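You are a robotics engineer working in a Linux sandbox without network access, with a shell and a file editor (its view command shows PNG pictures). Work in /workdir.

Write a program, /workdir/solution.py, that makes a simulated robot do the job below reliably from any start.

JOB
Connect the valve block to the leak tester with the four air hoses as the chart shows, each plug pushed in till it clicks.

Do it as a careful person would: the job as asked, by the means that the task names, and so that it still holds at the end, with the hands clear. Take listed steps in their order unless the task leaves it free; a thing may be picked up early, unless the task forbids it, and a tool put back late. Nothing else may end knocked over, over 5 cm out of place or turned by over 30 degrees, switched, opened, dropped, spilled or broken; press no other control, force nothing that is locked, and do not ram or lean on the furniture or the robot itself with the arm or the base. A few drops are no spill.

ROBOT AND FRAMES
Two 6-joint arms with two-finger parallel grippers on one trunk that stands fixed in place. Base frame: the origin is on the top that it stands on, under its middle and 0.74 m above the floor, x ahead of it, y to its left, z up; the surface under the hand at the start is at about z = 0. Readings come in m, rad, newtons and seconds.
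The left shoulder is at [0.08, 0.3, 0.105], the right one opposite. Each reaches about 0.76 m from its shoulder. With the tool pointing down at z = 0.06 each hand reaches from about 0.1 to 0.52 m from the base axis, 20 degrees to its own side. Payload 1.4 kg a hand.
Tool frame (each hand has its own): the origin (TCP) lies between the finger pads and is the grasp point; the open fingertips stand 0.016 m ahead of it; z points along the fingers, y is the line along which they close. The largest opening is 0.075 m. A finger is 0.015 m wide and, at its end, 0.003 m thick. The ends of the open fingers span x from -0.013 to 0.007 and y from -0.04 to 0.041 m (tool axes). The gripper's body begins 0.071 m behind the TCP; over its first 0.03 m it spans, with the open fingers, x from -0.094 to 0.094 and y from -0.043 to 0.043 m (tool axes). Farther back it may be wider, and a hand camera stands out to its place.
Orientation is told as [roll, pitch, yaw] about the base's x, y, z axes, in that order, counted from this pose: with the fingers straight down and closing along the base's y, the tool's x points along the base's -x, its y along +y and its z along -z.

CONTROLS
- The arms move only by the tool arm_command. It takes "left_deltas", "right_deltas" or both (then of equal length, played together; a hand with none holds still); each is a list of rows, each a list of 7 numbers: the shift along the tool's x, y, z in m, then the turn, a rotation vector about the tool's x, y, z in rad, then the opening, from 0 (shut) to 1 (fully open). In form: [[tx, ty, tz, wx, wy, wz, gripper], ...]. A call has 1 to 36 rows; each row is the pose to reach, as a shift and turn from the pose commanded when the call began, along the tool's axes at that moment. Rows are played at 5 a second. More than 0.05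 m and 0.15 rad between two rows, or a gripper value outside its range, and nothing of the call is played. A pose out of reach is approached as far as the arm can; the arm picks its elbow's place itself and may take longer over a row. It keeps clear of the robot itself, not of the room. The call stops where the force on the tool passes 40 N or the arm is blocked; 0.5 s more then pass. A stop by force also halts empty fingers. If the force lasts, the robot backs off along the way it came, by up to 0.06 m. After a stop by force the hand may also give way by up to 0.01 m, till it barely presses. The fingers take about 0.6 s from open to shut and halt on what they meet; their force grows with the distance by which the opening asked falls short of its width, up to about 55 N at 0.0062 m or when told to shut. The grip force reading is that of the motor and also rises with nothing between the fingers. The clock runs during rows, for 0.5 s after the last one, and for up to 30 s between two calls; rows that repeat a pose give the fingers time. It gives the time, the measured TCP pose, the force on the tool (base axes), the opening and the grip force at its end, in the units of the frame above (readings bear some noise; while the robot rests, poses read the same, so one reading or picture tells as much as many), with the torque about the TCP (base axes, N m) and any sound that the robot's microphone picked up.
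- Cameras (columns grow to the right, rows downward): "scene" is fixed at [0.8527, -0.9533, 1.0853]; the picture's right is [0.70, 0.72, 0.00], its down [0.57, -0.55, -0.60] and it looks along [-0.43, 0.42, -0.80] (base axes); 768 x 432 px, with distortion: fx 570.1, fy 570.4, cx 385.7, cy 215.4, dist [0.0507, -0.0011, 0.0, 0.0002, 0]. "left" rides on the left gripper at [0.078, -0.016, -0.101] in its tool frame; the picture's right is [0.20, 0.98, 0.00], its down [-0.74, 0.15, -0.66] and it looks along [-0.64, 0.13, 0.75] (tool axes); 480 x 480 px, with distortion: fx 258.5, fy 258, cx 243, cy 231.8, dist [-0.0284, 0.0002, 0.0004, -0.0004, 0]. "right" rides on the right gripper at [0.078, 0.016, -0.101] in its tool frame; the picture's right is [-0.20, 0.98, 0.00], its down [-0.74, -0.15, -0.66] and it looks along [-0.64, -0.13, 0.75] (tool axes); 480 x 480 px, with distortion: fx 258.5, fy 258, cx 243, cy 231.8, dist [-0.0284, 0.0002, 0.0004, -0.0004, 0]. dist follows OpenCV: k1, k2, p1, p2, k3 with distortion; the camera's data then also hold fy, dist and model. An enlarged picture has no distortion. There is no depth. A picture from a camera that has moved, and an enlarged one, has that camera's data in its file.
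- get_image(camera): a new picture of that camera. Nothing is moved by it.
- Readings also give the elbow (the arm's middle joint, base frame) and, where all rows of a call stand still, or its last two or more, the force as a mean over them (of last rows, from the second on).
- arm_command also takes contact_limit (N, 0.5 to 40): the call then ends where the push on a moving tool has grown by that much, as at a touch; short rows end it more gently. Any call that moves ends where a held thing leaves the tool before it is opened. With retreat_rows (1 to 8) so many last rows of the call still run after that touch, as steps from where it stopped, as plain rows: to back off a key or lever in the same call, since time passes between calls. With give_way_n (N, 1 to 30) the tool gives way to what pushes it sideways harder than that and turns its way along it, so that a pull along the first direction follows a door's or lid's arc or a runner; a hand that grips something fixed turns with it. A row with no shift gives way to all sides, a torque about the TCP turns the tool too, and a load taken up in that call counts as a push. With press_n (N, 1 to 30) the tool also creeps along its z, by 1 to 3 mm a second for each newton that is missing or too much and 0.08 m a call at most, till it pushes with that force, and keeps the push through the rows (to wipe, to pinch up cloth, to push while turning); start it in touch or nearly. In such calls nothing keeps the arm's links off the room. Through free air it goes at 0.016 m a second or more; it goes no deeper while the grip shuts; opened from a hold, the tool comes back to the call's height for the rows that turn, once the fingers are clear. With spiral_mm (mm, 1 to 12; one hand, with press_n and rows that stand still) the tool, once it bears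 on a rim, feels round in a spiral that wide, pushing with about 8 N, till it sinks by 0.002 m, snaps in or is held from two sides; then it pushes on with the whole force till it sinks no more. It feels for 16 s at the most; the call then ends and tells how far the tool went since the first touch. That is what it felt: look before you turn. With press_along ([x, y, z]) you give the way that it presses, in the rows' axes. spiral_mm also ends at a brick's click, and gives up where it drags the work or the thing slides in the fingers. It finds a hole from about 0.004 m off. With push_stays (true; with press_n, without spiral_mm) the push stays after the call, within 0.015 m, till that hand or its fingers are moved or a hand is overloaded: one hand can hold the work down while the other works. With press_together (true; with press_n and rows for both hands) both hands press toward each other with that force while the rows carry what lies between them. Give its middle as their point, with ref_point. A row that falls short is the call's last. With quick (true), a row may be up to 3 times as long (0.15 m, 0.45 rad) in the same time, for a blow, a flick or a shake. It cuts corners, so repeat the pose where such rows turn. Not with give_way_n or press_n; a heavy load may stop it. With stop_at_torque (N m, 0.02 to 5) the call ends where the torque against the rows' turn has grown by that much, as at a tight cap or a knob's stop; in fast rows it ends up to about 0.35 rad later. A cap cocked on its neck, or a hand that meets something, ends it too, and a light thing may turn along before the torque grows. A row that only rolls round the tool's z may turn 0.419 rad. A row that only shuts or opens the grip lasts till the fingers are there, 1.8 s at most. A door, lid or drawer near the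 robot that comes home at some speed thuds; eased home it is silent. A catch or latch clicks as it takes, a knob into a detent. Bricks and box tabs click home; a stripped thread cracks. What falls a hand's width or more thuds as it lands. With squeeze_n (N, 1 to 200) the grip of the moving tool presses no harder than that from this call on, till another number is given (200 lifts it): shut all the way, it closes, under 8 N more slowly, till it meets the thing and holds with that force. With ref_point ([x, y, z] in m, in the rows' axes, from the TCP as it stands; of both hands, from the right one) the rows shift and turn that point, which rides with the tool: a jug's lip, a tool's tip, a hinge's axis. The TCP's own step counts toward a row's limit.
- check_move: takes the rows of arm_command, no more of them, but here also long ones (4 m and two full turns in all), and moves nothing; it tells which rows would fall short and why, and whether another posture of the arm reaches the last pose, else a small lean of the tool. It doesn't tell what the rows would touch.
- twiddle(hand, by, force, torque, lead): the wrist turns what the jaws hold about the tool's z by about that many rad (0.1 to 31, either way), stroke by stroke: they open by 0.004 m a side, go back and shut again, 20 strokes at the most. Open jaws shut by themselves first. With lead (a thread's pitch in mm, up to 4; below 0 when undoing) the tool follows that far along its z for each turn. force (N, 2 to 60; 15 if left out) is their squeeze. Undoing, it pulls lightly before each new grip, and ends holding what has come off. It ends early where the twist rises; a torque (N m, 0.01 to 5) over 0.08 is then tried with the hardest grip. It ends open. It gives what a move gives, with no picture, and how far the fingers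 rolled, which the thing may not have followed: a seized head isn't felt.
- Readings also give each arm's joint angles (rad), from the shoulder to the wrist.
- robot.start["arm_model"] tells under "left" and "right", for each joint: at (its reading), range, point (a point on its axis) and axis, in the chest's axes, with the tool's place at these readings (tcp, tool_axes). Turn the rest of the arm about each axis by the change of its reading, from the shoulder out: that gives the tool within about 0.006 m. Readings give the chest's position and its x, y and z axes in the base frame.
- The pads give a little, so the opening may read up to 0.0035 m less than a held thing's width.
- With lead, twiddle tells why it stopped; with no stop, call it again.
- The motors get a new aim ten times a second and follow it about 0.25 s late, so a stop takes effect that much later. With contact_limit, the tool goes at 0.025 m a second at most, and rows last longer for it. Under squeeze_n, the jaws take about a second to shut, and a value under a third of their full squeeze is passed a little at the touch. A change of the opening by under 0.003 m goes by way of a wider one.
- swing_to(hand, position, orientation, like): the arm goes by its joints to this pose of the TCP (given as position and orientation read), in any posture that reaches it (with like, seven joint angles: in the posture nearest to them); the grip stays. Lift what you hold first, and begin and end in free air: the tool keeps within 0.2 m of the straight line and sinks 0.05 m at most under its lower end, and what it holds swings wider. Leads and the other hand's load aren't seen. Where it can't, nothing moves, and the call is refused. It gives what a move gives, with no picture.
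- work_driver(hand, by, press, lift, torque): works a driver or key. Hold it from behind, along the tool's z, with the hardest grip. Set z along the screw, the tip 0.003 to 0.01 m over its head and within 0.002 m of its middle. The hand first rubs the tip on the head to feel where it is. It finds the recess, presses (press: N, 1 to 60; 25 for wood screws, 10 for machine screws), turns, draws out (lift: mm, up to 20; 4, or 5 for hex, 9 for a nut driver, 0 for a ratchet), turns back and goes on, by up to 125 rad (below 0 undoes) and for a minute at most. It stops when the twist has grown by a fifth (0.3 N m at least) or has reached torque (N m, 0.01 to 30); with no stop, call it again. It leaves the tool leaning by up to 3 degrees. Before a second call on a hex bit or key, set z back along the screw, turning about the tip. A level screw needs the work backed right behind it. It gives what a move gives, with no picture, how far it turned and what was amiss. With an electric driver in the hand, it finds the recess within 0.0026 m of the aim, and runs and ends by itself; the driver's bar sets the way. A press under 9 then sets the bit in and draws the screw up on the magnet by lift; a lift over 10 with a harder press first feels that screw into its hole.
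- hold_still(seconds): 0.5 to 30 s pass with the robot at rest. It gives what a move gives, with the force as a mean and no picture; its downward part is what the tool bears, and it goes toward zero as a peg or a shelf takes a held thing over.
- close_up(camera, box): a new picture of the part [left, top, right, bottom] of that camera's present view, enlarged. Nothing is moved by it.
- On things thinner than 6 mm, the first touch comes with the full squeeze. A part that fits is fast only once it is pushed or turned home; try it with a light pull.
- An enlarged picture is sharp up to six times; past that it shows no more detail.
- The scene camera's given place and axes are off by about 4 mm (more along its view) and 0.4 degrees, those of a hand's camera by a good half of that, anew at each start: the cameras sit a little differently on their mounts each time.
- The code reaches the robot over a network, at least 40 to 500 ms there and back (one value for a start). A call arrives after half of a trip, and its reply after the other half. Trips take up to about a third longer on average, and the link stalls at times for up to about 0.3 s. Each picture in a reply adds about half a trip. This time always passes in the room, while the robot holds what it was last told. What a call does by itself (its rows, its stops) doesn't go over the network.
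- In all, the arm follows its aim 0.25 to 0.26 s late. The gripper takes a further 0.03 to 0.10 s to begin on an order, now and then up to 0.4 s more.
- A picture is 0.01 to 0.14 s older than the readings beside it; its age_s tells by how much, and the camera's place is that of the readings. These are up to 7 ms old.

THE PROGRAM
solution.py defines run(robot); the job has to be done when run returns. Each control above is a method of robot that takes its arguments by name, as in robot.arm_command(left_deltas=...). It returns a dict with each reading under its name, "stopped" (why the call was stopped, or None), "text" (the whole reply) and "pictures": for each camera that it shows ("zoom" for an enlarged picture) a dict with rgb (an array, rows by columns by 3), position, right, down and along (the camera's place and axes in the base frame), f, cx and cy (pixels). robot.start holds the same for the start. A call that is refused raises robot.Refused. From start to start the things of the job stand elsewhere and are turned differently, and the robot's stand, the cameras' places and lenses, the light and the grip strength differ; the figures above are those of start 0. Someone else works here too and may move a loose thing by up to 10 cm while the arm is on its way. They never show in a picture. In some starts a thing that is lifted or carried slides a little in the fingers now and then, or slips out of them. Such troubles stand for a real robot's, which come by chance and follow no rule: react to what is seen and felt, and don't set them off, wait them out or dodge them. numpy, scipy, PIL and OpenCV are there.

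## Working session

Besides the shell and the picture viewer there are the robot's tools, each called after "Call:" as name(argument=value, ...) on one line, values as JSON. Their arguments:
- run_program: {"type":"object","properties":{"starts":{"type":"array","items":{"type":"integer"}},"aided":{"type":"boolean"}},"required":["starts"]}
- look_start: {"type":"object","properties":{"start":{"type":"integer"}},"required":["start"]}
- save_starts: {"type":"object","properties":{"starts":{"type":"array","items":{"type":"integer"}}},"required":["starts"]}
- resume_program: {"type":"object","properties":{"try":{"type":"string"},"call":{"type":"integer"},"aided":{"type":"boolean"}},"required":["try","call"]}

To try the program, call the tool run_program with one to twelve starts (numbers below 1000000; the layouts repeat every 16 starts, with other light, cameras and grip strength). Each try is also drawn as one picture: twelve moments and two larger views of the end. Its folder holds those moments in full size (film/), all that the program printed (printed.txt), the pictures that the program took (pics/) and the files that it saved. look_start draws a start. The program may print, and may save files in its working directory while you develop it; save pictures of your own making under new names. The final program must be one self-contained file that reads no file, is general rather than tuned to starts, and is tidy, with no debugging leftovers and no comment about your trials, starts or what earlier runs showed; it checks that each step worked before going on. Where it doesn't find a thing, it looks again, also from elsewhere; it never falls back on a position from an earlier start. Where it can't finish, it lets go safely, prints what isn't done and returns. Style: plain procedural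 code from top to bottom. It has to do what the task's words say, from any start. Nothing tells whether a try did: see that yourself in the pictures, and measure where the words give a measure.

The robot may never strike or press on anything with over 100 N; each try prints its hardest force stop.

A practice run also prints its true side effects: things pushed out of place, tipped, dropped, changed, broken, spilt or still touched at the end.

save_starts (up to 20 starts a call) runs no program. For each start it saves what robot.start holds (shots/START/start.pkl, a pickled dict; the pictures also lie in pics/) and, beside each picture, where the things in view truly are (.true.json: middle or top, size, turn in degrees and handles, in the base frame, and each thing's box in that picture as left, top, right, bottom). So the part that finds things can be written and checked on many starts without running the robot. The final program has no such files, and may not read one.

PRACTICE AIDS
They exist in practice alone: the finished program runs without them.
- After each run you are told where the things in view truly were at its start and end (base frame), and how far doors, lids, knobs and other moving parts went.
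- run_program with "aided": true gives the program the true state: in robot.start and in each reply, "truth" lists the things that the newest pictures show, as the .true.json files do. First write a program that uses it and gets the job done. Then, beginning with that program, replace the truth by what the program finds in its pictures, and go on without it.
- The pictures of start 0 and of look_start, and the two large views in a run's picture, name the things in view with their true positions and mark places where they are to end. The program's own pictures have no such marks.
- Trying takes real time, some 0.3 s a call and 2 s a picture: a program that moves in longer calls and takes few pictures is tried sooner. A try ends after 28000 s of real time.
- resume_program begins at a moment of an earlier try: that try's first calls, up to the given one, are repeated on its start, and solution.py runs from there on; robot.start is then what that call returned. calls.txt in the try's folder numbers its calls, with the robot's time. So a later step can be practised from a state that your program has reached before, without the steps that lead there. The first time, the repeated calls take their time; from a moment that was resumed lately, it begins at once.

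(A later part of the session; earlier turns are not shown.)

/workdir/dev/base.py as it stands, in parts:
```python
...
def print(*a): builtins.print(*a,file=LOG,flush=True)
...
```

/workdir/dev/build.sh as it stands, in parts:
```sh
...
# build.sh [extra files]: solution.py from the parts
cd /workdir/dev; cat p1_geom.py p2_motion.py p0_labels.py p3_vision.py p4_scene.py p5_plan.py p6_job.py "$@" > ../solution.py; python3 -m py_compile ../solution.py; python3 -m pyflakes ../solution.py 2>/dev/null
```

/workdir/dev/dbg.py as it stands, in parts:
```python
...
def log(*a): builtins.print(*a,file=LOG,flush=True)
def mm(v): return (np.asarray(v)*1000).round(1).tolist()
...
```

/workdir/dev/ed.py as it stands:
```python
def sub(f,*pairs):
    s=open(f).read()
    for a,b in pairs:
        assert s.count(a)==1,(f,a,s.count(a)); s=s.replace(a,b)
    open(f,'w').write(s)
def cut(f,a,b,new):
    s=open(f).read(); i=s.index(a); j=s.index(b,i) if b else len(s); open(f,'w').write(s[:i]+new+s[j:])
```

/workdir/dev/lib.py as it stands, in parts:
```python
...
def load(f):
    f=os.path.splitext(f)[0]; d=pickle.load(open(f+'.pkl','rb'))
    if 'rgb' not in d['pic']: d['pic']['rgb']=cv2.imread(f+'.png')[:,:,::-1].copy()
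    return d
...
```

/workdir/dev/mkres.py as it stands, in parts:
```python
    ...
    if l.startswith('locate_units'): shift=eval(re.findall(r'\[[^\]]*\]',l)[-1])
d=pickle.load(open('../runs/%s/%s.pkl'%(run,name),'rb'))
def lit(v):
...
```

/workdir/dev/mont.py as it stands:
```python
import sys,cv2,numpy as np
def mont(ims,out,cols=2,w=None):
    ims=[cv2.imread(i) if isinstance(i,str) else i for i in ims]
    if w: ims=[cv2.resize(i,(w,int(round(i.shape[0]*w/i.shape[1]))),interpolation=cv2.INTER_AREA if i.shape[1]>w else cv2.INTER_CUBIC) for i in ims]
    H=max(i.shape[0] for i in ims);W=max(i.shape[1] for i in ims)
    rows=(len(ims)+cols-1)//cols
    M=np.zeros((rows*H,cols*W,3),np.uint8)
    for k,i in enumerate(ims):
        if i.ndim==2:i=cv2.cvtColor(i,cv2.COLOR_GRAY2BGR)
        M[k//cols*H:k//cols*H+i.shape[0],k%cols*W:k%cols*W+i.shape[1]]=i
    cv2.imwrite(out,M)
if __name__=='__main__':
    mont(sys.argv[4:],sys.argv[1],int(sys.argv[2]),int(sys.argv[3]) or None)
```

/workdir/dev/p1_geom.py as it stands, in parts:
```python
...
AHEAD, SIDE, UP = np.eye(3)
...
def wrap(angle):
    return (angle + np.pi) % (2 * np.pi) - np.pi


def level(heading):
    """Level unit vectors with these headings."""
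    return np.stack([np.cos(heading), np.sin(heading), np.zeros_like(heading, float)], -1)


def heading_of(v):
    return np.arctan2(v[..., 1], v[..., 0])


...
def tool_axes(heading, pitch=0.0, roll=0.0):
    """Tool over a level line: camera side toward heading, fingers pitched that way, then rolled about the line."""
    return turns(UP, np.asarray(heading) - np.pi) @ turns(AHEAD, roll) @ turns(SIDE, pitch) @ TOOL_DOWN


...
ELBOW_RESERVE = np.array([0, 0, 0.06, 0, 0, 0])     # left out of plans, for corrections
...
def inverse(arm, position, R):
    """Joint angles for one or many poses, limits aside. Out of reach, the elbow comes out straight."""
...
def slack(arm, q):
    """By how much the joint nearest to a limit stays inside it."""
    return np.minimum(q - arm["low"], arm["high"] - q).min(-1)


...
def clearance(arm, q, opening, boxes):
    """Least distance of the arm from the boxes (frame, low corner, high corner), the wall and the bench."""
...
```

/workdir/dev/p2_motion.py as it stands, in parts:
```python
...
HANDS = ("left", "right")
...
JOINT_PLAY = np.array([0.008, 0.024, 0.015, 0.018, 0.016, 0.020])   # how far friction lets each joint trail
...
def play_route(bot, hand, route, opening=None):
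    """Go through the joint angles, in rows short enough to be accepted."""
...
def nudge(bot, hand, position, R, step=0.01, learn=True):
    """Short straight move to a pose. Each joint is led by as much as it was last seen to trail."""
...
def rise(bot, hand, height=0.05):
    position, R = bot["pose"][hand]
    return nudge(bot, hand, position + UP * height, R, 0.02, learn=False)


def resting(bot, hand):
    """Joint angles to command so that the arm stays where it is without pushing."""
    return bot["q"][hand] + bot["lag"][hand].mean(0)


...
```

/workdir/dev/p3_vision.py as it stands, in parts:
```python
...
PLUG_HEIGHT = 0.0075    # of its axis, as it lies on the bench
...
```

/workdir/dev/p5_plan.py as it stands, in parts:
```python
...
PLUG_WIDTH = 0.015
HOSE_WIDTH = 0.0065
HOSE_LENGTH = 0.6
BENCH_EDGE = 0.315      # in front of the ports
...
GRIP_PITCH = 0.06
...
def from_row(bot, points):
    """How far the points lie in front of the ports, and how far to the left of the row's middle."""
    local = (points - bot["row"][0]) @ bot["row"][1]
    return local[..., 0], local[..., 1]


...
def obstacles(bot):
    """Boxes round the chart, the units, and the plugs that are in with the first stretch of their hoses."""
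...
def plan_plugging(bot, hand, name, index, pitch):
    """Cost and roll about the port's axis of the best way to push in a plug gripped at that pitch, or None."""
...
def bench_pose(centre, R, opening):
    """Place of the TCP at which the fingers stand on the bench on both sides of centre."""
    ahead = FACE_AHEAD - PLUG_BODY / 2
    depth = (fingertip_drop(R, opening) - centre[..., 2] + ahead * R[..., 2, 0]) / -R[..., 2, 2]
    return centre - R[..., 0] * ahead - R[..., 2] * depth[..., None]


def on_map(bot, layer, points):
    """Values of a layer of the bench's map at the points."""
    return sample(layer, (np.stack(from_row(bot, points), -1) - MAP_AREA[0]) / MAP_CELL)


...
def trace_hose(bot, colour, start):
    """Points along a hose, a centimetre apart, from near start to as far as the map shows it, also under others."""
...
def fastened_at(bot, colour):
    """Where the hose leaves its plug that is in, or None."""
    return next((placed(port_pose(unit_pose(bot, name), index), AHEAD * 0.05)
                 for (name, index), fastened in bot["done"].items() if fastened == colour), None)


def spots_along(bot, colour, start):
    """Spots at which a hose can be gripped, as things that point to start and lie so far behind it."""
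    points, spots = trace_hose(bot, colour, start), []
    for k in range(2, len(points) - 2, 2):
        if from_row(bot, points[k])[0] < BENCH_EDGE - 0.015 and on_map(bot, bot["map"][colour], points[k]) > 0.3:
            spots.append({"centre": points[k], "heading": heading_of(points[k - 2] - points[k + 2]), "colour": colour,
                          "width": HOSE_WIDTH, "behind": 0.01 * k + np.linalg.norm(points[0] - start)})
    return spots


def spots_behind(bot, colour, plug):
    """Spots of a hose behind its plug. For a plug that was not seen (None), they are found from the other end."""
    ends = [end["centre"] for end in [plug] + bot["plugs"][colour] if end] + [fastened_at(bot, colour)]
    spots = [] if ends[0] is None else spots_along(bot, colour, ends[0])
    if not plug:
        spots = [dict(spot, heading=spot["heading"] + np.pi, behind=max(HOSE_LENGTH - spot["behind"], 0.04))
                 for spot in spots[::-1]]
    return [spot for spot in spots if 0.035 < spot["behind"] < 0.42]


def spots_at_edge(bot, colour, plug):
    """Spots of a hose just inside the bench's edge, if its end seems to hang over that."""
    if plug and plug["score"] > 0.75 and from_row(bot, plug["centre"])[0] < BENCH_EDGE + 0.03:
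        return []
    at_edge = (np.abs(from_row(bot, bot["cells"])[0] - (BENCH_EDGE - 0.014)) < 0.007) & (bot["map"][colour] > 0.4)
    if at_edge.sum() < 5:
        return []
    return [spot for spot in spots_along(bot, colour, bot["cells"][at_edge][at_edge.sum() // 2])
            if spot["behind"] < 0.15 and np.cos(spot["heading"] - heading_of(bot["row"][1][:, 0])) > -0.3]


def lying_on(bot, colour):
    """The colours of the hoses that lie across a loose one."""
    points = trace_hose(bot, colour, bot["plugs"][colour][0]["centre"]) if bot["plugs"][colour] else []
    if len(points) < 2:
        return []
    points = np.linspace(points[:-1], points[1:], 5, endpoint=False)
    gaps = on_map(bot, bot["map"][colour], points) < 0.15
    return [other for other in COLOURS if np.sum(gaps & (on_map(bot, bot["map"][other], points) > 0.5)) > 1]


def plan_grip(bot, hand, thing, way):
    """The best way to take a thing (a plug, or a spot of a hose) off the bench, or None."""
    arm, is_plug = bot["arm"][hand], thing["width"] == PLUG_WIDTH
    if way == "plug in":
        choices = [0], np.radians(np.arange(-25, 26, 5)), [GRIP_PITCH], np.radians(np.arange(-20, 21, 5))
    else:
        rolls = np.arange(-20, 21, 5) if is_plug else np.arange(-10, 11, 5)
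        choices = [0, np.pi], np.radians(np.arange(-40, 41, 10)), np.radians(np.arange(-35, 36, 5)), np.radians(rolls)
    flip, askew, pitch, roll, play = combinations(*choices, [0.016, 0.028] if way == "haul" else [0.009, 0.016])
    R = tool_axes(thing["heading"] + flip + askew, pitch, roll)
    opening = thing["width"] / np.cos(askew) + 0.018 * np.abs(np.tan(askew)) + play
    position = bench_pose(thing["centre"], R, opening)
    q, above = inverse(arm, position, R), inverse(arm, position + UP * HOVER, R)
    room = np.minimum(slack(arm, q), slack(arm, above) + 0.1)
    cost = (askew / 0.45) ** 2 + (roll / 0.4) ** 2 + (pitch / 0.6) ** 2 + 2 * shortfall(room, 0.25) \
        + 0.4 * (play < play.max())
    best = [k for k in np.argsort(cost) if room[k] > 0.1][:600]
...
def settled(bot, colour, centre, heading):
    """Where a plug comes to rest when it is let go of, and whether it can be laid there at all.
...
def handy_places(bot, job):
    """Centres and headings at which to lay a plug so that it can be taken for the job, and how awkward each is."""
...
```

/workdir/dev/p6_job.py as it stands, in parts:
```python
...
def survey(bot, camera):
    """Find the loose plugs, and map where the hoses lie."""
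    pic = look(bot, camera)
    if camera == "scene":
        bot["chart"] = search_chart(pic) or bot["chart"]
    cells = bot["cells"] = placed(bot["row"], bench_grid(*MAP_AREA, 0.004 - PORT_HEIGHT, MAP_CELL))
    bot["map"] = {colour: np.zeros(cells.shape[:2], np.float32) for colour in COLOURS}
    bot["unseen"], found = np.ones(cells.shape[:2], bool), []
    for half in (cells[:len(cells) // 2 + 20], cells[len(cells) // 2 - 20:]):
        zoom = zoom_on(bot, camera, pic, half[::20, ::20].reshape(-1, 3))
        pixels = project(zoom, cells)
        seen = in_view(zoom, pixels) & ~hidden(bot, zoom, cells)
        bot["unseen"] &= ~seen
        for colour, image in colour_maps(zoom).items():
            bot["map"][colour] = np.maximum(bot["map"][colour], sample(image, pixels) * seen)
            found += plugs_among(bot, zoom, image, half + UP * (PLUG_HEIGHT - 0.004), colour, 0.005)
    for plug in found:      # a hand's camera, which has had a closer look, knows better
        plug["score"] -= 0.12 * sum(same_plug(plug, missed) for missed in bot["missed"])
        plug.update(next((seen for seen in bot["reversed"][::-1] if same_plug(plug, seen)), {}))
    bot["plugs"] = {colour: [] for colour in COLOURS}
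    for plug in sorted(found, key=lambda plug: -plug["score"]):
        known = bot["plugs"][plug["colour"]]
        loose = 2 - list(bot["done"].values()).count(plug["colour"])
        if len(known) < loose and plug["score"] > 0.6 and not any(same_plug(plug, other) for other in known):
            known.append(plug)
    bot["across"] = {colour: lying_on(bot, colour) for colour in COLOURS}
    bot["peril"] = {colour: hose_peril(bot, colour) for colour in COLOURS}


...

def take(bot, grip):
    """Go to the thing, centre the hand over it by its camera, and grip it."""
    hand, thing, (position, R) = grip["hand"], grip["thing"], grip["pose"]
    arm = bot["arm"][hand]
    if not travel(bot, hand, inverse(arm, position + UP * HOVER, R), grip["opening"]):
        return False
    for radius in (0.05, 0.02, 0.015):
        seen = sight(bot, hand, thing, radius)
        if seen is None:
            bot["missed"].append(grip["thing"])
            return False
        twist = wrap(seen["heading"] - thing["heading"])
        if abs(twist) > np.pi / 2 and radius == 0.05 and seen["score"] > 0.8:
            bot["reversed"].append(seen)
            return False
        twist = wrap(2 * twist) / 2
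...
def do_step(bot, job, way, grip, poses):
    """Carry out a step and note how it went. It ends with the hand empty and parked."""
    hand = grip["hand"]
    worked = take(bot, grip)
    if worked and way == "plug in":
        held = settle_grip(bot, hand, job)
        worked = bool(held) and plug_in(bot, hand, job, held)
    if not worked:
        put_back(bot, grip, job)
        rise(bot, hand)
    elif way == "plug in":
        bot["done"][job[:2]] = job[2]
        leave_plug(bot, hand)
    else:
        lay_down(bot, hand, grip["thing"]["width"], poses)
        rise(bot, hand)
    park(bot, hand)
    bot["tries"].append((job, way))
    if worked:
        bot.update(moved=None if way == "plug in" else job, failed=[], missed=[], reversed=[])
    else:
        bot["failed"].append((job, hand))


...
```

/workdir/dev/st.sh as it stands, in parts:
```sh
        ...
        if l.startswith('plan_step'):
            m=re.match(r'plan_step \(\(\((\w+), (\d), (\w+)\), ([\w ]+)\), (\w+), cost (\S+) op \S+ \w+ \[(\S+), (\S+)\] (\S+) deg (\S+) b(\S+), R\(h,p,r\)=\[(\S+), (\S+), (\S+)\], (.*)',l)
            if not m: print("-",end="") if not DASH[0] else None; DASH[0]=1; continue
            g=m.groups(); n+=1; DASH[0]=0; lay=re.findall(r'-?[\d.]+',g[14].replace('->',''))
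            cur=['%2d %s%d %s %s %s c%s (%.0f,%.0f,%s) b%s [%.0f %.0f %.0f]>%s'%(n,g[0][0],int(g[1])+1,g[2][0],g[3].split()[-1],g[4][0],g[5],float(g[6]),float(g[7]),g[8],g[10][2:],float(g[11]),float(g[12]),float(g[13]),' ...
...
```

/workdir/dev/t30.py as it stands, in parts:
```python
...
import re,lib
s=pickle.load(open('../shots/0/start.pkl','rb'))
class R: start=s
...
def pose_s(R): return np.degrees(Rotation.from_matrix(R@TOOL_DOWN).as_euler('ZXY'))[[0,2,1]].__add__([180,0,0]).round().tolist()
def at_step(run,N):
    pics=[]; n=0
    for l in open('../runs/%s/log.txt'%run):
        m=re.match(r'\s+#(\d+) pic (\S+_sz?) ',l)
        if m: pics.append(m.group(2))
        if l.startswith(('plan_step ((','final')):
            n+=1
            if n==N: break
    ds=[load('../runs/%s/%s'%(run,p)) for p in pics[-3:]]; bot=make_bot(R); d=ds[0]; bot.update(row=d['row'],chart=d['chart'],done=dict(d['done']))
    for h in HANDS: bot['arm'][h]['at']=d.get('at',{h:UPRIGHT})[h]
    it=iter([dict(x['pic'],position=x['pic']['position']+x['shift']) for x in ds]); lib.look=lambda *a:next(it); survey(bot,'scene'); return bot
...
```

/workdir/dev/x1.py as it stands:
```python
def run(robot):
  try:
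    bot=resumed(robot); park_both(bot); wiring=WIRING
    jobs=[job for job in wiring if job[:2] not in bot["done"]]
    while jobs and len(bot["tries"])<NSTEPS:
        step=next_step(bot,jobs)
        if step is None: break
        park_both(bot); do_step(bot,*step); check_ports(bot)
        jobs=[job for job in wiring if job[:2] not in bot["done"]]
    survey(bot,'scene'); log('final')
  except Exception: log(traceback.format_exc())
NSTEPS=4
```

```bash
cd /workdir/dev && cat > fix3.py <<'EOF'
from ed import *
sub('p2_motion.py',('''    position, R = bot["pose"][hand]
    return nudge(bot, hand, position + UP * height, R, 0.02, learn=False)
''','''    """Lift the hand straight up or, too far out for that, by the shoulder."""
    arm, (position, R) = bot["arm"][hand], bot["pose"][hand]
    if slack(arm, inverse(arm, position + UP * height, R) + ELBOW_RESERVE / 2) > 0:
        return nudge(bot, hand, position + UP * height, R, 0.02, learn=False)
    return play_route(bot, hand, [resting(bot, hand) - [0, 2.2 * height + JOINT_PLAY[1], 0, 0, 0, 0]])
'''))
cut('p5_plan.py','def spots_along(','def lying_on(','''def spots_along(bot, colour, start):
    """Spots at which a hose can be gripped, as things that point to start and lie so far behind it."""
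    points, spots = trace_hose(bot, colour, start), []
    for k in range(2, len(points) - 2, 2):
        if from_row(bot, points[k])[0] < BENCH_EDGE - 0.015 and on_map(bot, bot["map"][colour], points[k]) > 0.3:
            spots.append({"centre": points[k], "heading": heading_of(points[k - 2] - points[k + 2]), "colour": colour,
                          "width": HOSE_WIDTH, "behind": 0.01 * k + np.linalg.norm(points[0] - start)})
    return spots


def spots_behind(bot, colour, plug):
    """Spots of a hose behind its plug. For a plug that was not seen (None), they are found from the other end."""
    ends = [end["centre"] for end in [plug] + bot["plugs"][colour] if end] + [fastened_at(bot, colour)]
    spots = [] if ends[0] is None else spots_along(bot, colour, ends[0])
    if not plug:
        spots = [dict(spot, heading=spot["heading"] + np.pi, behind=max(HOSE_LENGTH - spot["behind"], 0.04))
                 for spot in spots[::-1]]
    return [spot for spot in spots if 0.035 < spot["behind"] < 0.42]


def spots_at_edge(bot, colour, plug):
    """Spots of a hose just inside the bench's edge, if its end seems to hang over that.

    Such a hose arches, so it lies nearer to the camera than the map has it.
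    """
    if plug and plug["score"] > 0.75 and from_row(bot, plug["centre"])[0] < BENCH_EDGE + 0.03:
        return []
    at_edge = (np.abs(from_row(bot, bot["cells"])[0] - (BENCH_EDGE - 0.014)) < 0.007) & (bot["map"][colour] > 0.4)
    if at_edge.sum() < 5:
        return []
    spots, eye = spots_along(bot, colour, bot["cells"][at_edge][at_edge.sum() // 2]), bot["mapped from"]
    outward = heading_of(bot["row"][1][:, 0])
    return [dict(spot, centre=spot["centre"] + (eye - spot["centre"]) * min(0.4 * spot["behind"], 0.025) / eye[2],
                 heading=outward + 0.6 * wrap(spot["heading"] - outward))
            for spot in spots if spot["behind"] < 0.15 and np.cos(spot["heading"] - outward) > -0.3]


''')
sub('p5_plan.py',('[0.016, 0.028] if way == "haul"','[0.035, 0.05] if way == "haul"'))
sub('p6_job.py',('''    bot["unseen"], found = np.ones(cells.shape[:2], bool), []
''','''    bot["unseen"], bot["mapped from"], found = np.ones(cells.shape[:2], bool), pic["position"], []
'''),
('''def take(bot, grip):
    """Go to the thing, centre the hand over it by its camera, and grip it."""
''','''def take(bot, grip, way):
    """Go to the thing, centre the hand over it by its camera, and grip it. A hanging hose is caught in a wide grip."""
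'''),
('''    for radius in (0.05, 0.02, 0.015):
''','''    for radius in () if way == "haul" else (0.05, 0.02, 0.015):
'''),
('worked = take(bot, grip)','worked = take(bot, grip, way)'))
EOF
cat ed.py; python3 fix3.py; ./build.sh dbg.py res.py x1.py; cat lib.py | head -20; python3 t30.py 020_start44:9 020_start56:10 020_start59:5 020_start59:10 020_start59:15
```

```text
def sub(f,*pairs):
    s=open(f).read()
    for a,b in pairs:
        assert s.count(a)==1,(f,a,s.count(a)); s=s.replace(a,b)
    open(f,'w').write(s)
def cut(f,a,b,new):
    s=open(f).read(); i=s.index(a); j=s.index(b,i) if b else len(s); open(f,'w').write(s[:i]+new+s[j:])
import os,pickle,glob,json,sys,time
D='/workdir/dev/'
for _f in ('p1_geom','p2_motion','p0_labels','p3_vision','p4_scene','p5_plan','p6_job'):
    if os.path.exists(D+_f+'.py'): exec(compile(open(D+_f+'.py').read(),_f,'exec'))
from mont import mont
def load(f):
    f=os.path.splitext(f)[0]; d=pickle.load(open(f+'.pkl','rb'))
    if 'rgb' not in d['pic']: d['pic']['rgb']=cv2.imread(f+'.png')[:,:,::-1].copy()
    return d
def tool_of(d,h='right'): return read_pose(d['read'],h)
def dots(im,uv,c=(0,0,255),r=1):
    for u in np.reshape(uv,(-1,2)):
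        if np.all(np.abs(u)<5000): cv2.circle(im,tuple(np.round(u*16).astype(int).tolist()),int(r*16),c,-1,cv2.LINE_AA,4)
def bgr(p): return p['rgb'][:,:,::-1].copy()
def fake_zoom(pic,box):
    w,h=pic['rgb'].shape[1::-1]; s=min(w/(box[2]-box[0]),h/(box[3]-box[1]),6); c=np.array([box[0]+box[2],box[1]+box[3]])/2
    z={k:pic[k] for k in('position','right','down','along')}; z['f']=pic['f']*s; z['cx']=w/2-(c[0]-pic['cx'])*s; z['cy']=h/2-(c[1]-pic['cy'])*s
    u,v=np.meshgrid(np.arange(w),np.arange(h)); rays=np.stack([(u-z['cx'])/z['f'],(v-z['cy'])/z['f'],0*u+1.],-1)@camera_axes(pic).T+pic['position']
    return z,rays
def replay(full0,zooms):
((('tester', 1, 'green'), 'haul'), 'right', '0.83', [614.9, -331.0], -17, [163.0, -30.0, 5.0], [([403.8, -346.6, 273.2], [161.0, -45.0, 0.0]), ([438.6, -137.9, 114.6], [161.0, -30.0, 0.0]), ([434.6, -127.8, 77.8], [161.0, -30.0, 0.0])])
   0.6s
((('tester', 2, 'blue'), 'haul'), 'right', '1.20', [610.0, -349.4], 22, [192.0, -25.0, -10.0], [([408.5, -348.6, 262.5], [196.0, -30.0, -15.0]), ([442.9, -149.8, 111.3], [196.0, -30.0, 0.0]), ([439.2, -140.2, 76.3], [196.0, -30.0, 0.0])])
   0.6s
((('valve', 1, 'red'), 'haul'), 'right', '0.77', [585.4, -210.3], -9, [171.0, -25.0, 10.0], [([397.1, -210.5, 247.4], [167.0, -30.0, 15.0]), ([428.6, -395.6, 106.7], [167.0, -30.0, 0.0]), ([425.2, -404.5, 74.1], [167.0, -15.0, 0.0])])
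   0.7s
((('valve', 1, 'red'), 'haul'), 'right', '0.53', [593.1, -257.1], 0, [180.0, -25.0, 0.0], [([398.3, -251.1, 255.4], [180.0, -30.0, 0.0]), ([431.1, -443.5, 109.2], [180.0, -30.0, 0.0]), ([427.5, -452.8, 75.3], [180.0, -15.0, 0.0])])
   0.6s
((('valve', 1, 'red'), 'haul'), 'right', '0.76', [597.3, -356.5], -17, [163.0, -30.0, 0.0], [([402.0, -251.1, 280.1], [163.0, -45.0, 0.0]), ([438.7, -466.1, 116.7], [163.0, -30.0, 0.0]), ([434.6, -476.5, 78.8], [163.0, -30.0, 0.0])])
   1.1s
```

Call:
resume_program(try="020_start44", call=185, aided=true)

```text
start 44: the program ran to its end; ended at 542 s after 128 calls; force stops 0; side effects: none; picture: runs/024_start44/film.png
truly, at the start (base frame, m): blue air hose middle [0.408, -0.361, 0.004]; blue hose plug middle [0.448, -0.662, 0.008], turned -178.0 degrees; blue hose plug middle [0.356, -0.06, 0.008], turned -174.0 degrees; red air hose middle [0.485, -0.367, 0.005]; red hose plug middle [0.484, -0.676, 0.008], turned -176.0 degrees; red hose plug middle [0.509, -0.059, 0.008], turned 87.0 degrees; yellow air hose middle [0.418, -0.288, 0.005]; yellow hose plug middle [0.389, -0.593, 0.008], turned -34.0 degrees; yellow hose plug middle [0.405, 0.016, 0.008], turned -154.0 degrees; green air hose middle [0.487, -0.172, 0.004]; green hose plug middle [0.527, -0.474, 0.008], turned -175.0 degrees; green hose plug middle [0.441, 0.129, 0.008], turned -175.0 degrees; hose chart middle [0.08, -0.63, 0.133], turned 94.0 degrees
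truly, at the end (base frame, m): blue air hose middle [0.409, -0.36, 0.004]; blue hose plug middle [0.449, -0.663, 0.008], turned 179.0 degrees; blue hose plug middle [0.354, -0.058, 0.008], turned -71.0 degrees; red air hose middle [0.374, -0.169, 0.007]; red hose plug middle [0.475, -0.461, 0.008], turned 171.0 degrees; red hose plug middle [0.31, 0.118, 0.008], turned 151.0 degrees; yellow air hose middle [0.418, -0.288, 0.005]; yellow hose plug middle [0.389, -0.594, 0.008], turned -22.0 degrees; yellow hose plug middle [0.405, 0.017, 0.008], turned -158.0 degrees; green air hose middle [0.367, -0.131, 0.027]; green hose plug middle [0.325, -0.346, 0.045], turned -91.0 degrees; green hose plug middle [0.266, 0.128, 0.008], turned 163.0 degrees; hose chart middle [0.08, -0.63, 0.133], turned 94.0 degrees
```

```bash
cd /workdir/dev && ./st.sh 024_start44; grep -E "plan_step|do_step|grip_on|gripped_plug|take|survey" ../runs/024_start44/log.txt | cut -c1-230; python3 top.py 024_start44
```

```text
== 024_start44
 1 t2 g haul r c0.81 (611,-344,-16) b02 [163 -30 5]>434,-132,161,-30,0 g OK t=325 =20
 2 t2 g hose r c0.85 (619,-335,-16) b04 [164 -30 5]>274,88,260,-30,18 g OK t=363 =40
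 3 t2 g plug l c0.00 (281,125,84) b00 [84 0 0]>282,-29,120,-14,-18 g OK t=450 =82
 4 t2 g plug r c0.00 (281,-37,142) b00 [322 0 0]>275,135,260,-14,-18 g OK t=537 =123
survey scene r(315,109,55,0.87) r(474,-450,285,0.71) y(390,-585,268,0.87) y(410,8,105,0.70) b(449,-653,270,0.86) b(360,-65,92,0.74) r<g y<rg b<ryg
plan_step ((('tester', 1, 'green'), 'haul'), 'right', 'cost 0.81 op 0.057', 'green [611.1, -344.1] -16 deg 0.00 b0.02', 'R(h,p,r)=[163.0, -30.0, 5.0]', '-> [433.5, -131.6, 77.2] R(h,p,r)=[161.0, -30.0, 0.0]')
  grip_on_bench True 0.005 dz [2.3, -2.1, -7.2] F [-1.9, -0.2, 5.7]
 take True
do_step True t=325 real=73 call=20
survey scene r(475,-451,285,0.70) r(315,110,55,0.70) y(390,-585,268,0.87) y(410,8,105,0.74) g(655,-343,-2,0.94) b(449,-653,270,0.87) b(360,-65,92,0.74) r<g y<rg b<ry
plan_step ((('tester', 1, 'green'), 'move hose'), 'right', 'cost 0.85 op 0.022', 'green [618.7, -334.7] -16 deg 0.00 b0.04', 'R(h,p,r)=[164.0, -30.0, 5.0]', '-> [273.6, 88.1, 25.1] R(h,p,r)=[260.0, -30.0, 18.0]')
  grip_on_bench True 0.0049 dz [1.5, 2.2, -5.2] F [0.9, 0.0, 3.4]
 take True
do_step True t=363 real=136 call=40
survey scene r(315,110,59,0.90) r(475,-450,285,0.70) y(390,-585,268,0.87) y(410,8,105,0.70) b(449,-653,270,0.87) b(360,-66,92,0.74) r<g y<r b<ryg
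survey scene r(315,110,59,0.90) r(475,-450,285,0.70) y(390,-585,268,0.87) y(410,8,105,0.70) b(449,-653,270,0.87) b(360,-66,92,0.74) r<g y<r b<ryg
survey right r(472,-452,283,0.96) y(388,-583,266,0.94) b(447,-649,266,0.92) r<g y<g b<yg
survey scene r(315,110,59,0.90) r(475,-450,285,0.70) y(390,-585,268,0.87) y(410,8,105,0.70) b(449,-653,270,0.87) b(360,-66,92,0.75) r<g y<r b<ryg
survey right r(466,-439,283,0.67) y(386,-586,266,0.81) y(430,-254,83,0.65) b(346,-60,330,0.75) b<rg
survey scene r(315,109,59,0.90) r(475,-450,285,0.70) y(390,-585,268,0.87) y(410,8,105,0.70) b(449,-653,270,0.87) b(360,-66,92,0.74) r<g y<r b<ryg
survey right r(306,106,64,0.94) y(401,5,105,0.96) y(427,-275,257,0.72) g(280,125,84,0.95) b(355,-65,122,0.78) r<g
plan_step ((('tester', 1, 'green'), 'move plug'), 'left', 'cost 0.00 op 0.031', 'green [280.6, 125.1] 84 deg 0.95 b0.00', 'R(h,p,r)=[84.0, 0.0, 0.0]', '-> [282.1, -29.2, 28.1] R(h,p,r)=[120.0, -14.0, -18.0]')
  grip_on_bench True 0.0138 dz [-0.7, 0.6, -2.8] F [-2.3, -0.2, 8.7]
 take True
do_step True t=450 real=290 call=82
survey scene r(316,108,53,0.89) r(474,-449,283,0.70) y(390,-585,268,0.87) y(411,6,105,0.72) b(449,-653,270,0.87) r<g y<rg b<ryg
survey scene r(316,108,53,0.89) r(474,-449,283,0.70) y(390,-585,268,0.87) y(411,6,105,0.72) b(449,-653,270,0.87) r<g y<rg b<ryg
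survey right r(472,-451,283,0.97) y(388,-582,266,0.94) b(447,-649,266,0.92) r<g y<rg b<yg
survey scene r(316,108,53,0.89) r(474,-449,283,0.70) y(390,-585,268,0.87) y(411,6,105,0.72) b(449,-653,270,0.87) r<g y<rg b<ryg
survey right r(466,-440,283,0.68) y(387,-585,268,0.81) y(424,-34,219,0.61) b(346,-58,330,0.76) r<g b<rg
survey scene r(316,108,53,0.89) r(475,-450,285,0.70) y(390,-585,268,0.87) y(411,6,105,0.72) b(449,-653,270,0.87) r<g y<rg b<ryg
survey right r(307,106,62,0.92) r(441,-335,103,0.70) y(401,5,105,0.97) y(426,-276,255,0.70) g(280,-36,142,0.92) b(355,-64,124,0.75) r<g g<y
plan_step ((('tester', 1, 'green'), 'move plug'), 'right', 'cost 0.00 op 0.031', 'green [280.9, -36.8] 142 deg 0.92 b0.00', 'R(h,p,r)=[322.0, 0.0, 0.0]', '-> [274.7, 134.9, 28.1] R(h,p,r)=[260.0, -14.0, -18.0]')
  grip_on_bench True 0.0146 dz [-3.2, -3.9, -1.7] F [-1.4, 0.8, 8.7]
 take True
do_step True t=537 real=440 call=123
survey scene r(317,107,49,0.89) r(475,-450,285,0.70) y(390,-585,268,0.87) y(410,8,105,0.69) g(277,126,55,0.66) b(449,-653,270,0.87) b(364,-83,90,0.63) r<g y<r b<yg
```

View /workdir/view/a.png

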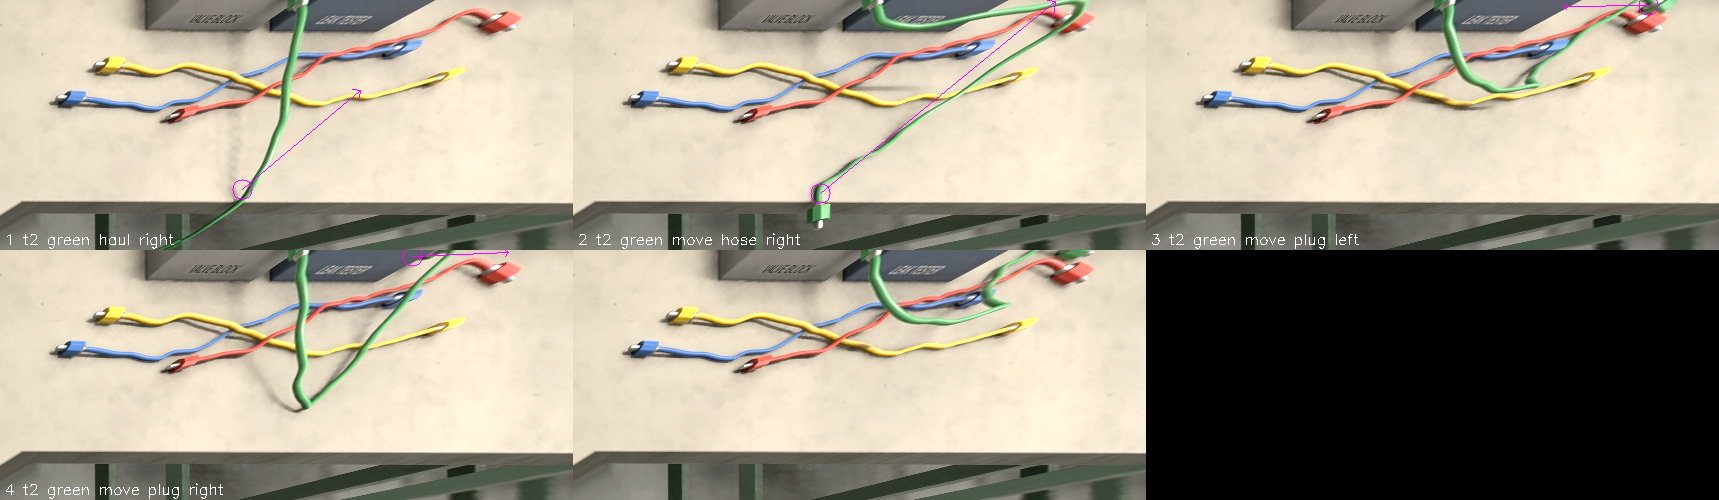

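```bash
cd /workdir/dev && cat > t48.py <<'EOF'
from t30 import *
bot=at_step('020_start44',9)
job=('tester',1,'green')
print({h:plan_plugging(bot,h,'tester',1,GRIP_PITCH) for h in HANDS})
print(bot['arm']['right']['low'],bot['arm']['right']['high'])
for c,h in(((0.281,-0.037),142),((0.281,0.125),84),((0.277,0.126),55),((0.281,-0.037),160),((0.281,-0.037),177)):
    th=dict(centre=np.array([*c,PLUG_HEIGHT]),heading=np.radians(h),colour='green',width=PLUG_WIDTH,behind=0)
    g=plan_grip(bot,'right',th,'plug in'); R=tool_axes(th['heading'],GRIP_PITCH,0); q=inverse(bot['arm']['right'],bench_pose(th['centre'],R,0.031),R)
    print(c,h,g and (g['cost'],pose_s(g['pose'][1])),q.round(2),clearance(bot['arm']['right'],q,0.031,obstacles(bot)))
c,h,k=handy_places(bot,job); o=np.argsort(k)[:400:12]
rest,pt,_=settled(bot,'green',c,h)
for i in o: print(mm(c[i][:2]),round(np.degrees(h[i])),'rest',mm(rest[i][:2]),round(np.degrees(pt[i])),k[i].round(2))
EOF
python3 t48.py
```

```text
{'left': None, 'right': (np.float64(0.24800593846831176), np.float64(0.30543261909900765))}
[-2.56809 -1.52089  0.58    -1.52089  0.04991 -2.04449] [3.00442 2.04449 3.03933 1.52089 3.09169 2.04449]
(0.281, -0.037) 142 None [0.7  0.38 1.82 0.97 1.5  1.37] -0.011
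(0.281, 0.125) 84 None [1.04 0.64 1.43 1.04 1.54 2.72] 0.01953552230794499
(0.277, 0.126) 55 None [ 1.11  0.62  1.46  1.02  1.57 -2.98] 0.028055842770577252
(0.281, -0.037) 160 (np.float64(1.3510415012790893), [175.0, 3.0, -5.0]) [0.72 0.44 1.73 1.01 1.51 1.08] -0.011
(0.281, -0.037) 177 (np.float64(0.7681548029759953), [177.0, 3.0, -5.0]) [0.75 0.49 1.65 1.05 1.52 0.81] 0.0028464890919413337
[278.7, -15.9] 140 rest [268.8, 20.4] 176 2.02
[278.8, -45.9] 240 rest [265.6, -2.3] 183 2.53
[278.7, -0.9] 160 rest [270.1, 31.6] 172 2.98
[278.7, -0.9] 240 rest [270.1, 31.6] 172 3.54
[278.6, 29.1] 140 rest [272.6, 54.0] 166 4.2
[298.7, -0.9] 120 rest [291.7, 33.3] 170 4.97
[298.8, -30.9] 160 rest [289.4, 11.1] 177 5.38
[278.6, 44.1] 180 rest [273.7, 65.2] 162 5.71
[278.5, 59.1] 160 rest [274.7, 76.3] 159 5.88
[278.4, 104.1] 80 rest [277.3, 109.5] 150 6.07
[278.5, 89.1] 100 rest [276.5, 98.4] 153 6.3
[278.4, 104.1] 100 rest [277.3, 109.5] 150 6.45
[278.4, 134.1] 140 rest [278.4, 134.1] 143 6.56
[278.4, 134.1] 160 rest [278.4, 134.1] 143 6.8
[298.6, 44.1] 140 rest [294.5, 66.5] 160 7.03
[298.5, 59.1] 220 rest [295.3, 77.5] 157 7.39
[298.5, 89.1] 180 rest [296.8, 99.5] 151 7.78
[298.4, 104.1] 180 rest [297.4, 110.5] 148 8.07
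[318.8, -45.8] 240 rest [310.8, 1.6] 177 8.24
[318.7, -15.8] 200 rest [312.7, 23.6] 171 8.35
```

```bash
cd /workdir/dev && ls ../runs | tr '\n' ' '; cat > t49.py <<'EOF'
from lib import *
import re
# for moves of a fastened hose: before, laid, predicted, as found by the hand's camera in the next step
s=pickle.load(open('../shots/0/start.pkl','rb'))
class R: start=s
for run in sorted(glob.glob('../runs/01[5-9]_*')+glob.glob('../runs/02*')):
    if not os.path.exists(run+'/log.txt'): continue
    steps=[];pic=None
    for l in open(run+'/log.txt'):
        l=l.replace("'","")
        m=re.match(r'\s+#(\d+) pic (\S+_sz?) ',l)
        if m: pic=m.group(2)
        m=re.match(r'plan_step \(\(\((\w+), (\d), (\w+)\), ([\w ]+)\), (\w+), cost (\S+) op \S+ \w+ \[(\S+), (\S+)\] (\S+) deg (\S+) b(\S+), R\(h,p,r\)=\[(\S+), (\S+), (\S+)\], (.*)',l)
        if m: steps.append(dict(g=m.groups(),pic=pic,seen=None,ok=None))
        m=re.match(r'  sight \w+ \[(\S+), (\S+)\] (\S+) deg',l)
        if m and steps and steps[-1]['seen'] is None: steps[-1]['seen']=[float(x) for x in m.groups()]
        if l.startswith('do_step') and steps: steps[-1]['ok']='True' in l
    for a,b in zip(steps,steps[1:]):
        g=a['g']
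        if g[3]=='plug in' or not a['ok'] or b['g'][:3]!=g[:3] or float(b['g'][10])>0 or not b['seen']: continue
        d=pickle.load(open('%s/%s.pkl'%(run,a['pic']),'rb'))
        if g[2] not in d['done'].values(): continue
        lay=[float(x) for x in re.findall(r'-?[\d.]+',g[14].replace('->',''))]
        flip=180*(abs(wrap(np.radians(float(g[11])-float(g[8]))))>np.pi/2); h=(lay[3]-flip)%360
        bot=dict(row=d['row'],done=d['done']); c=np.array([[lay[0]/1000,lay[1]/1000,0.0075]])+level(np.radians(h))*float(g[10])
        rest,nat,_=settled(bot,g[2],c,np.radians([h])); ch=(c-fastened_at(bot,g[2]))[0,:2]
        print(run[8:].replace('_start',':'),g[0][0]+g[1],g[3][5:],'b'+g[10],g[4][0],'from (%s,%s,%d)'%(g[6][:-2],g[7][:-2],float(g[8])%360),'laid (%.0f,%.0f,%d) len %.2f'%(*c[0,:2]*1000,h,np.linalg.norm(ch)),'pred (%.0f,%.0f,%d)'%(*rest[0,:2]*1000,np.degrees(nat[0])%360),'is (%.0f,%.0f,%d)'%(*b['seen'][:2],b['seen'][2]%360),b['g'][3],b['ok'])
EOF
python3 t49.py
```

```text
002_start2 003_start0 003_start1 004_start0 004_start2 004_start3 004_start5 005_start0 006_start6 007_start0 008_start5 009_start0 010_start16 010_start17 010_start18 010_start20 010_start21 010_start22 010_start23 010_start25 010_start26 010_start29 010_start30 010_start31 011_start0 012_start32 013_start32 013_start33 014_start32 014_start33 014_start34 014_start35 015_start32 015_start34 015_start36 015_start37 016_start36 016_start37 016_start38 016_start39 016_start42 016_start45 016_start46 016_start47 018_start37 018_start38 018_start39 018_start43 018_start45 018_start46 019_start33 019_start35 019_start40 019_start41 019_start43 019_start44 019_start46 019_start48 020_start44 020_start49 020_start50 020_start52 020_start53 020_start54 020_start55 020_start56 020_start58 020_start59 020_start61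 020_start63 022_start44 023_start44 024_start44 015:32 t0 plug b0.00 l from (388,84,107) laid (276,45,120) len 0.49 pred (276,45,143) is (276,47,126) plug in True
015:32 t1 plug b0.00 l from (513,86,117) laid (275,17,140) len 0.37 pred (268,46,169) is (277,18,152) plug in True
015:32 t2 plug b0.00 l from (499,-20,115) laid (334,18,120) len 0.50 pred (334,18,134) is (336,18,119) plug in True
015:34 t0 plug b0.00 l from (548,87,75) laid (291,62,80) len 0.50 pred (291,62,139) is (285,64,126) plug in True
015:34 t1 plug b0.00 l from (486,157,64) laid (267,66,120) len 0.41 pred (263,85,159) is (258,60,135) plug in True
015:34 t2 plug b0.00 l from (479,-47,126) laid (326,-5,120) len 0.47 pred (325,-2,140) is (403,-64,146) plug in True
015:36 t1 plug b0.00 l from (447,29,135) laid (283,45,180) len 0.40 pred (278,67,161) is (283,45,163) plug in True
015:37 t1 plug b0.00 l from (497,103,113) laid (284,32,140) len 0.39 pred (278,57,165) is (284,37,141) plug in True
016:36 t0 plug b0.00 l from (318,65,90) laid (283,42,120) len 0.49 pred (283,42,143) is (286,35,114) plug in True
016:36 t1 plug b0.00 l from (473,-2,129) laid (281,30,160) len 0.39 pred (275,55,165) is (276,26,154) plug in True
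016:37 t1 plug b0.00 l from (490,19,129) laid (283,33,140) len 0.39 pred (277,58,165) is (288,38,135) plug in True
016:42 t0 plug b0.00 l from (537,36,101) laid (281,4,120) len 0.45 pred (279,13,152) is (278,6,137) plug in True
016:42 t1 plug b0.00 l from (272,156,84) laid (284,31,140) len 0.38 pred (278,57,165) is (271,57,115) plug in True
016:42 t3 plug b0.00 l from (384,-88,146) laid (321,3,160) len 0.40 pred (318,27,157) is (320,4,139) plug in True
016:45 t1 hose b0.04 l from (309,6,92) laid (269,-17,160) len 0.34 pred (259,20,175) is (297,30,92) plug in True
016:46 v1 plug b0.00 r from (463,-770,261) laid (275,-669,240) len 0.41 pred (271,-687,200) is (275,-670,230) plug in True
016:46 t1 hose b0.04 l from (289,-8,142) laid (274,19,180) len 0.39 pred (268,44,165) is (273,65,146) move plug True
016:46 t1 hose b0.04 l from (309,12,171) laid (274,49,180) len 0.42 pred (270,66,159) is (272,76,152) move plug False
016:47 t1 plug b0.00 l from (437,-44,64) laid (280,88,80) len 0.45 pred (278,96,151) is (276,55,115) plug in True
016:47 t3 plug b0.00 l from (347,-23,84) laid (320,6,120) len 0.41 pred (317,25,155) is (321,5,107) plug in True
018:37 t1 plug b0.00 l from (480,-26,129) laid (282,34,140) len 0.39 pred (277,58,165) is (288,35,150) plug in True
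018:38 t3 plug b0.00 r from (378,-84,122) laid (280,-7,140) len 0.39 pred (274,17,165) is (290,-17,146) plug in True
018:38 t2 plug b0.00 l from (520,-7,111) laid (323,6,120) len 0.49 pred (323,6,139) is (325,10,124) plug in True
018:38 t0 plug b0.00 l from (390,-7,137) laid (285,19,140) len 0.46 pred (284,24,149) is (278,30,139) plug in True
018:38 t1 plug b0.00 l from (435,-25,137) laid (284,50,160) len 0.40 pred (279,72,162) is (352,33,144) plug in True
018:39 t1 plug b0.00 l from (448,143,103) laid (274,-18,140) len 0.34 pred (264,18,174) is (269,-19,150) plug in True
018:39 t3 plug b0.00 r from (371,-56,135) laid (326,-3,160) len 0.39 pred (324,21,155) is (348,-26,135) plug in True
018:43 t2 plug b0.00 l from (489,-47,109) laid (332,14,120) len 0.50 pred (332,14,132) is (344,1,122) plug in True
018:45 t1 hose b0.06 r from (541,-172,58) laid (276,-601,140) len 0.27 pred (258,-653,167) is (318,-565,163) plug in True
018:46 t0 hose b0.12 r from (524,-185,115) laid (277,-593,180) len 0.17 pred (249,-640,135) is (348,-636,199) plug in True
019:33 t1 plug b0.00 l from (424,12,113) laid (278,17,140) len 0.37 pred (271,46,168) is (274,16,143) plug in True
019:35 t1 plug b0.00 l from (464,149,103) laid (277,31,140) len 0.38 pred (271,57,166) is (275,32,144) plug in True
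019:35 t0 plug b0.00 l from (434,66,92) laid (275,46,120) len 0.49 pred (275,46,143) is (273,48,126) plug in True
019:35 t3 plug b0.00 l from (480,-40,107) laid (394,79,120) len 0.47 pred (394,82,133) is (410,42,114) plug in True
019:40 t1 plug b0.00 l from (482,-13,86) laid (281,137,80) len 0.49 pred (281,137,142) is (275,139,111) move plug True
019:40 t1 plug b0.00 l from (285,133,109) laid (281,39,120) len 0.40 pred (276,61,162) is (286,59,119) plug in True
019:40 t0 plug b0.00 l from (345,-73,186) laid (303,41,160) len 0.49 pred (303,41,141) is (309,48,144) plug in True
019:40 t2 hose b0.04 l from (525,-63,111) laid (338,14,120) len 0.50 pred (338,14,133) is (377,-46,137) plug in False
019:41 t2 plug b0.00 l from (506,21,81) laid (316,4,80) len 0.50 pred (316,4,139) is (304,0,114) plug in True
019:41 t0 plug b0.00 l from (486,-1,105) laid (291,26,120) len 0.48 pred (291,27,146) is (323,11,144) plug in True
019:43 t1 plug b0.00 l from (321,26,99) laid (254,26,120) len 0.38 pred (247,51,166) is (264,-2,124) plug in False
019:43 t3 plug b0.00 r from (295,-65,124) laid (289,1,140) len 0.40 pred (286,23,158) is (288,5,114) plug in True
019:44 t1 plug b0.00 l from (449,89,101) laid (271,73,120) len 0.44 pred (269,83,152) is (284,61,131) plug in True
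019:46 t1 plug b0.00 l from (470,72,124) laid (272,18,140) len 0.39 pred (266,43,165) is (281,6,144) plug in True
019:48 t0 plug b0.00 l from (405,110,96) laid (296,35,100) len 0.47 pred (295,37,146) is (302,45,111) plug in True
019:48 t1 plug b0.00 l from (322,160,75) laid (300,104,80) len 0.45 pred (298,112,150) is (300,103,96) plug in True
020:44 t1 plug b0.00 l from (429,124,290) laid (275,-29,240) len 0.33 pred (264,10,179) is (290,5,96) plug in False
020:44 t0 plug b0.00 l from (319,60,55) laid (299,41,100) len 0.48 pred (299,41,141) is (310,43,99) plug in False
020:49 t1 plug b0.00 l from (403,37,146) laid (276,25,160) len 0.39 pred (270,50,165) is (272,24,158) plug in True
020:50 t1 plug b0.00 l from (430,133,119) laid (291,38,140) len 0.40 pred (286,60,162) is (302,44,141) plug in True
020:50 t0 plug b0.00 l from (546,64,90) laid (314,47,80) len 0.49 pred (314,47,139) is (310,59,107) plug in True
020:50 t2 plug b0.00 l from (492,-48,115) laid (308,-4,120) len 0.49 pred (308,-4,140) is (341,-20,126) plug in False
020:50 t2 plug b0.00 r from (370,-24,139) laid (306,-2,140) len 0.49 pred (306,-2,140) is (351,-21,122) plug in True
020:52 t2 hose b0.04 r from (357,-44,122) laid (315,-2,100) len 0.49 pred (315,-2,139) is (308,0,107) move plug True
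020:53 t0 plug b0.00 l from (309,76,77) laid (265,48,100) len 0.49 pred (265,48,143) is (273,40,94) plug in True
020:53 t1 plug b0.00 l from (432,57,143) laid (267,-10,160) len 0.34 pred (257,27,175) is (264,-18,160) plug in True
020:53 v0 plug b0.00 r from (331,-501,276) laid (366,-582,240) len 0.43 pred (367,-597,216) is (364,-524,279) plug in True
020:54 t1 plug b0.00 l from (409,-24,114) laid (267,36,140) len 0.40 pred (262,58,162) is (302,3,137) plug in True
020:55 t1 plug b0.00 l from (440,146,113) laid (273,21,120) len 0.37 pred (266,50,168) is (259,26,141) plug in True
020:56 v1 hose b0.06 r from (438,-591,275) laid (306,-632,220) len 0.37 pred (300,-662,193) is (302,-645,219) plug in False
020:56 v1 hose b0.10 r from (414,-576,208) laid (289,-672,200) len 0.41 pred (285,-691,200) is (279,-716,216) plug in True
020:56 t1 plug b0.00 l from (513,-73,71) laid (289,79,80) len 0.45 pred (287,87,151) is (297,74,117) plug in True
020:58 t1 plug b0.00 l from (462,139,97) laid (278,6,140) len 0.36 pred (270,39,171) is (270,1,150) plug in True
020:59 t1 plug b0.00 l from (511,45,55) laid (278,105,120) len 0.46 pred (277,111,150) is (280,113,122) plug in True
020:61 t0 hose b0.12 l from (364,-6,114) laid (278,-8,140) len 0.43 pred (275,5,155) is (275,-25,144) plug in True
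020:61 v2 plug b0.00 r from (445,-608,285) laid (415,-579,260) len 0.47 pred (416,-581,230) is (413,-576,253) plug in True
020:61 t1 hose b0.04 r from (269,34,91) laid (274,20,120) len 0.37 pred (267,49,169) is (283,55,90) move plug True
020:61 t1 plug b0.00 l from (276,59,88) laid (278,22,140) len 0.37 pred (271,51,168) is (258,25,99) plug in True
020:63 v3 plug b0.00 r from (363,-362,43) laid (440,-630,300) len 0.44 pred (442,-641,226) is (488,-483,86) plug in True
024:44 t1 hose b0.04 r from (618,-334,344) laid (281,127,80) len 0.48 pred (281,127,144) is (280,133,86) move plug True
024:44 t1 plug b0.00 l from (280,125,84) laid (282,-29,120) len 0.33 pred (271,11,178) is (284,-31,148) move plug True
```

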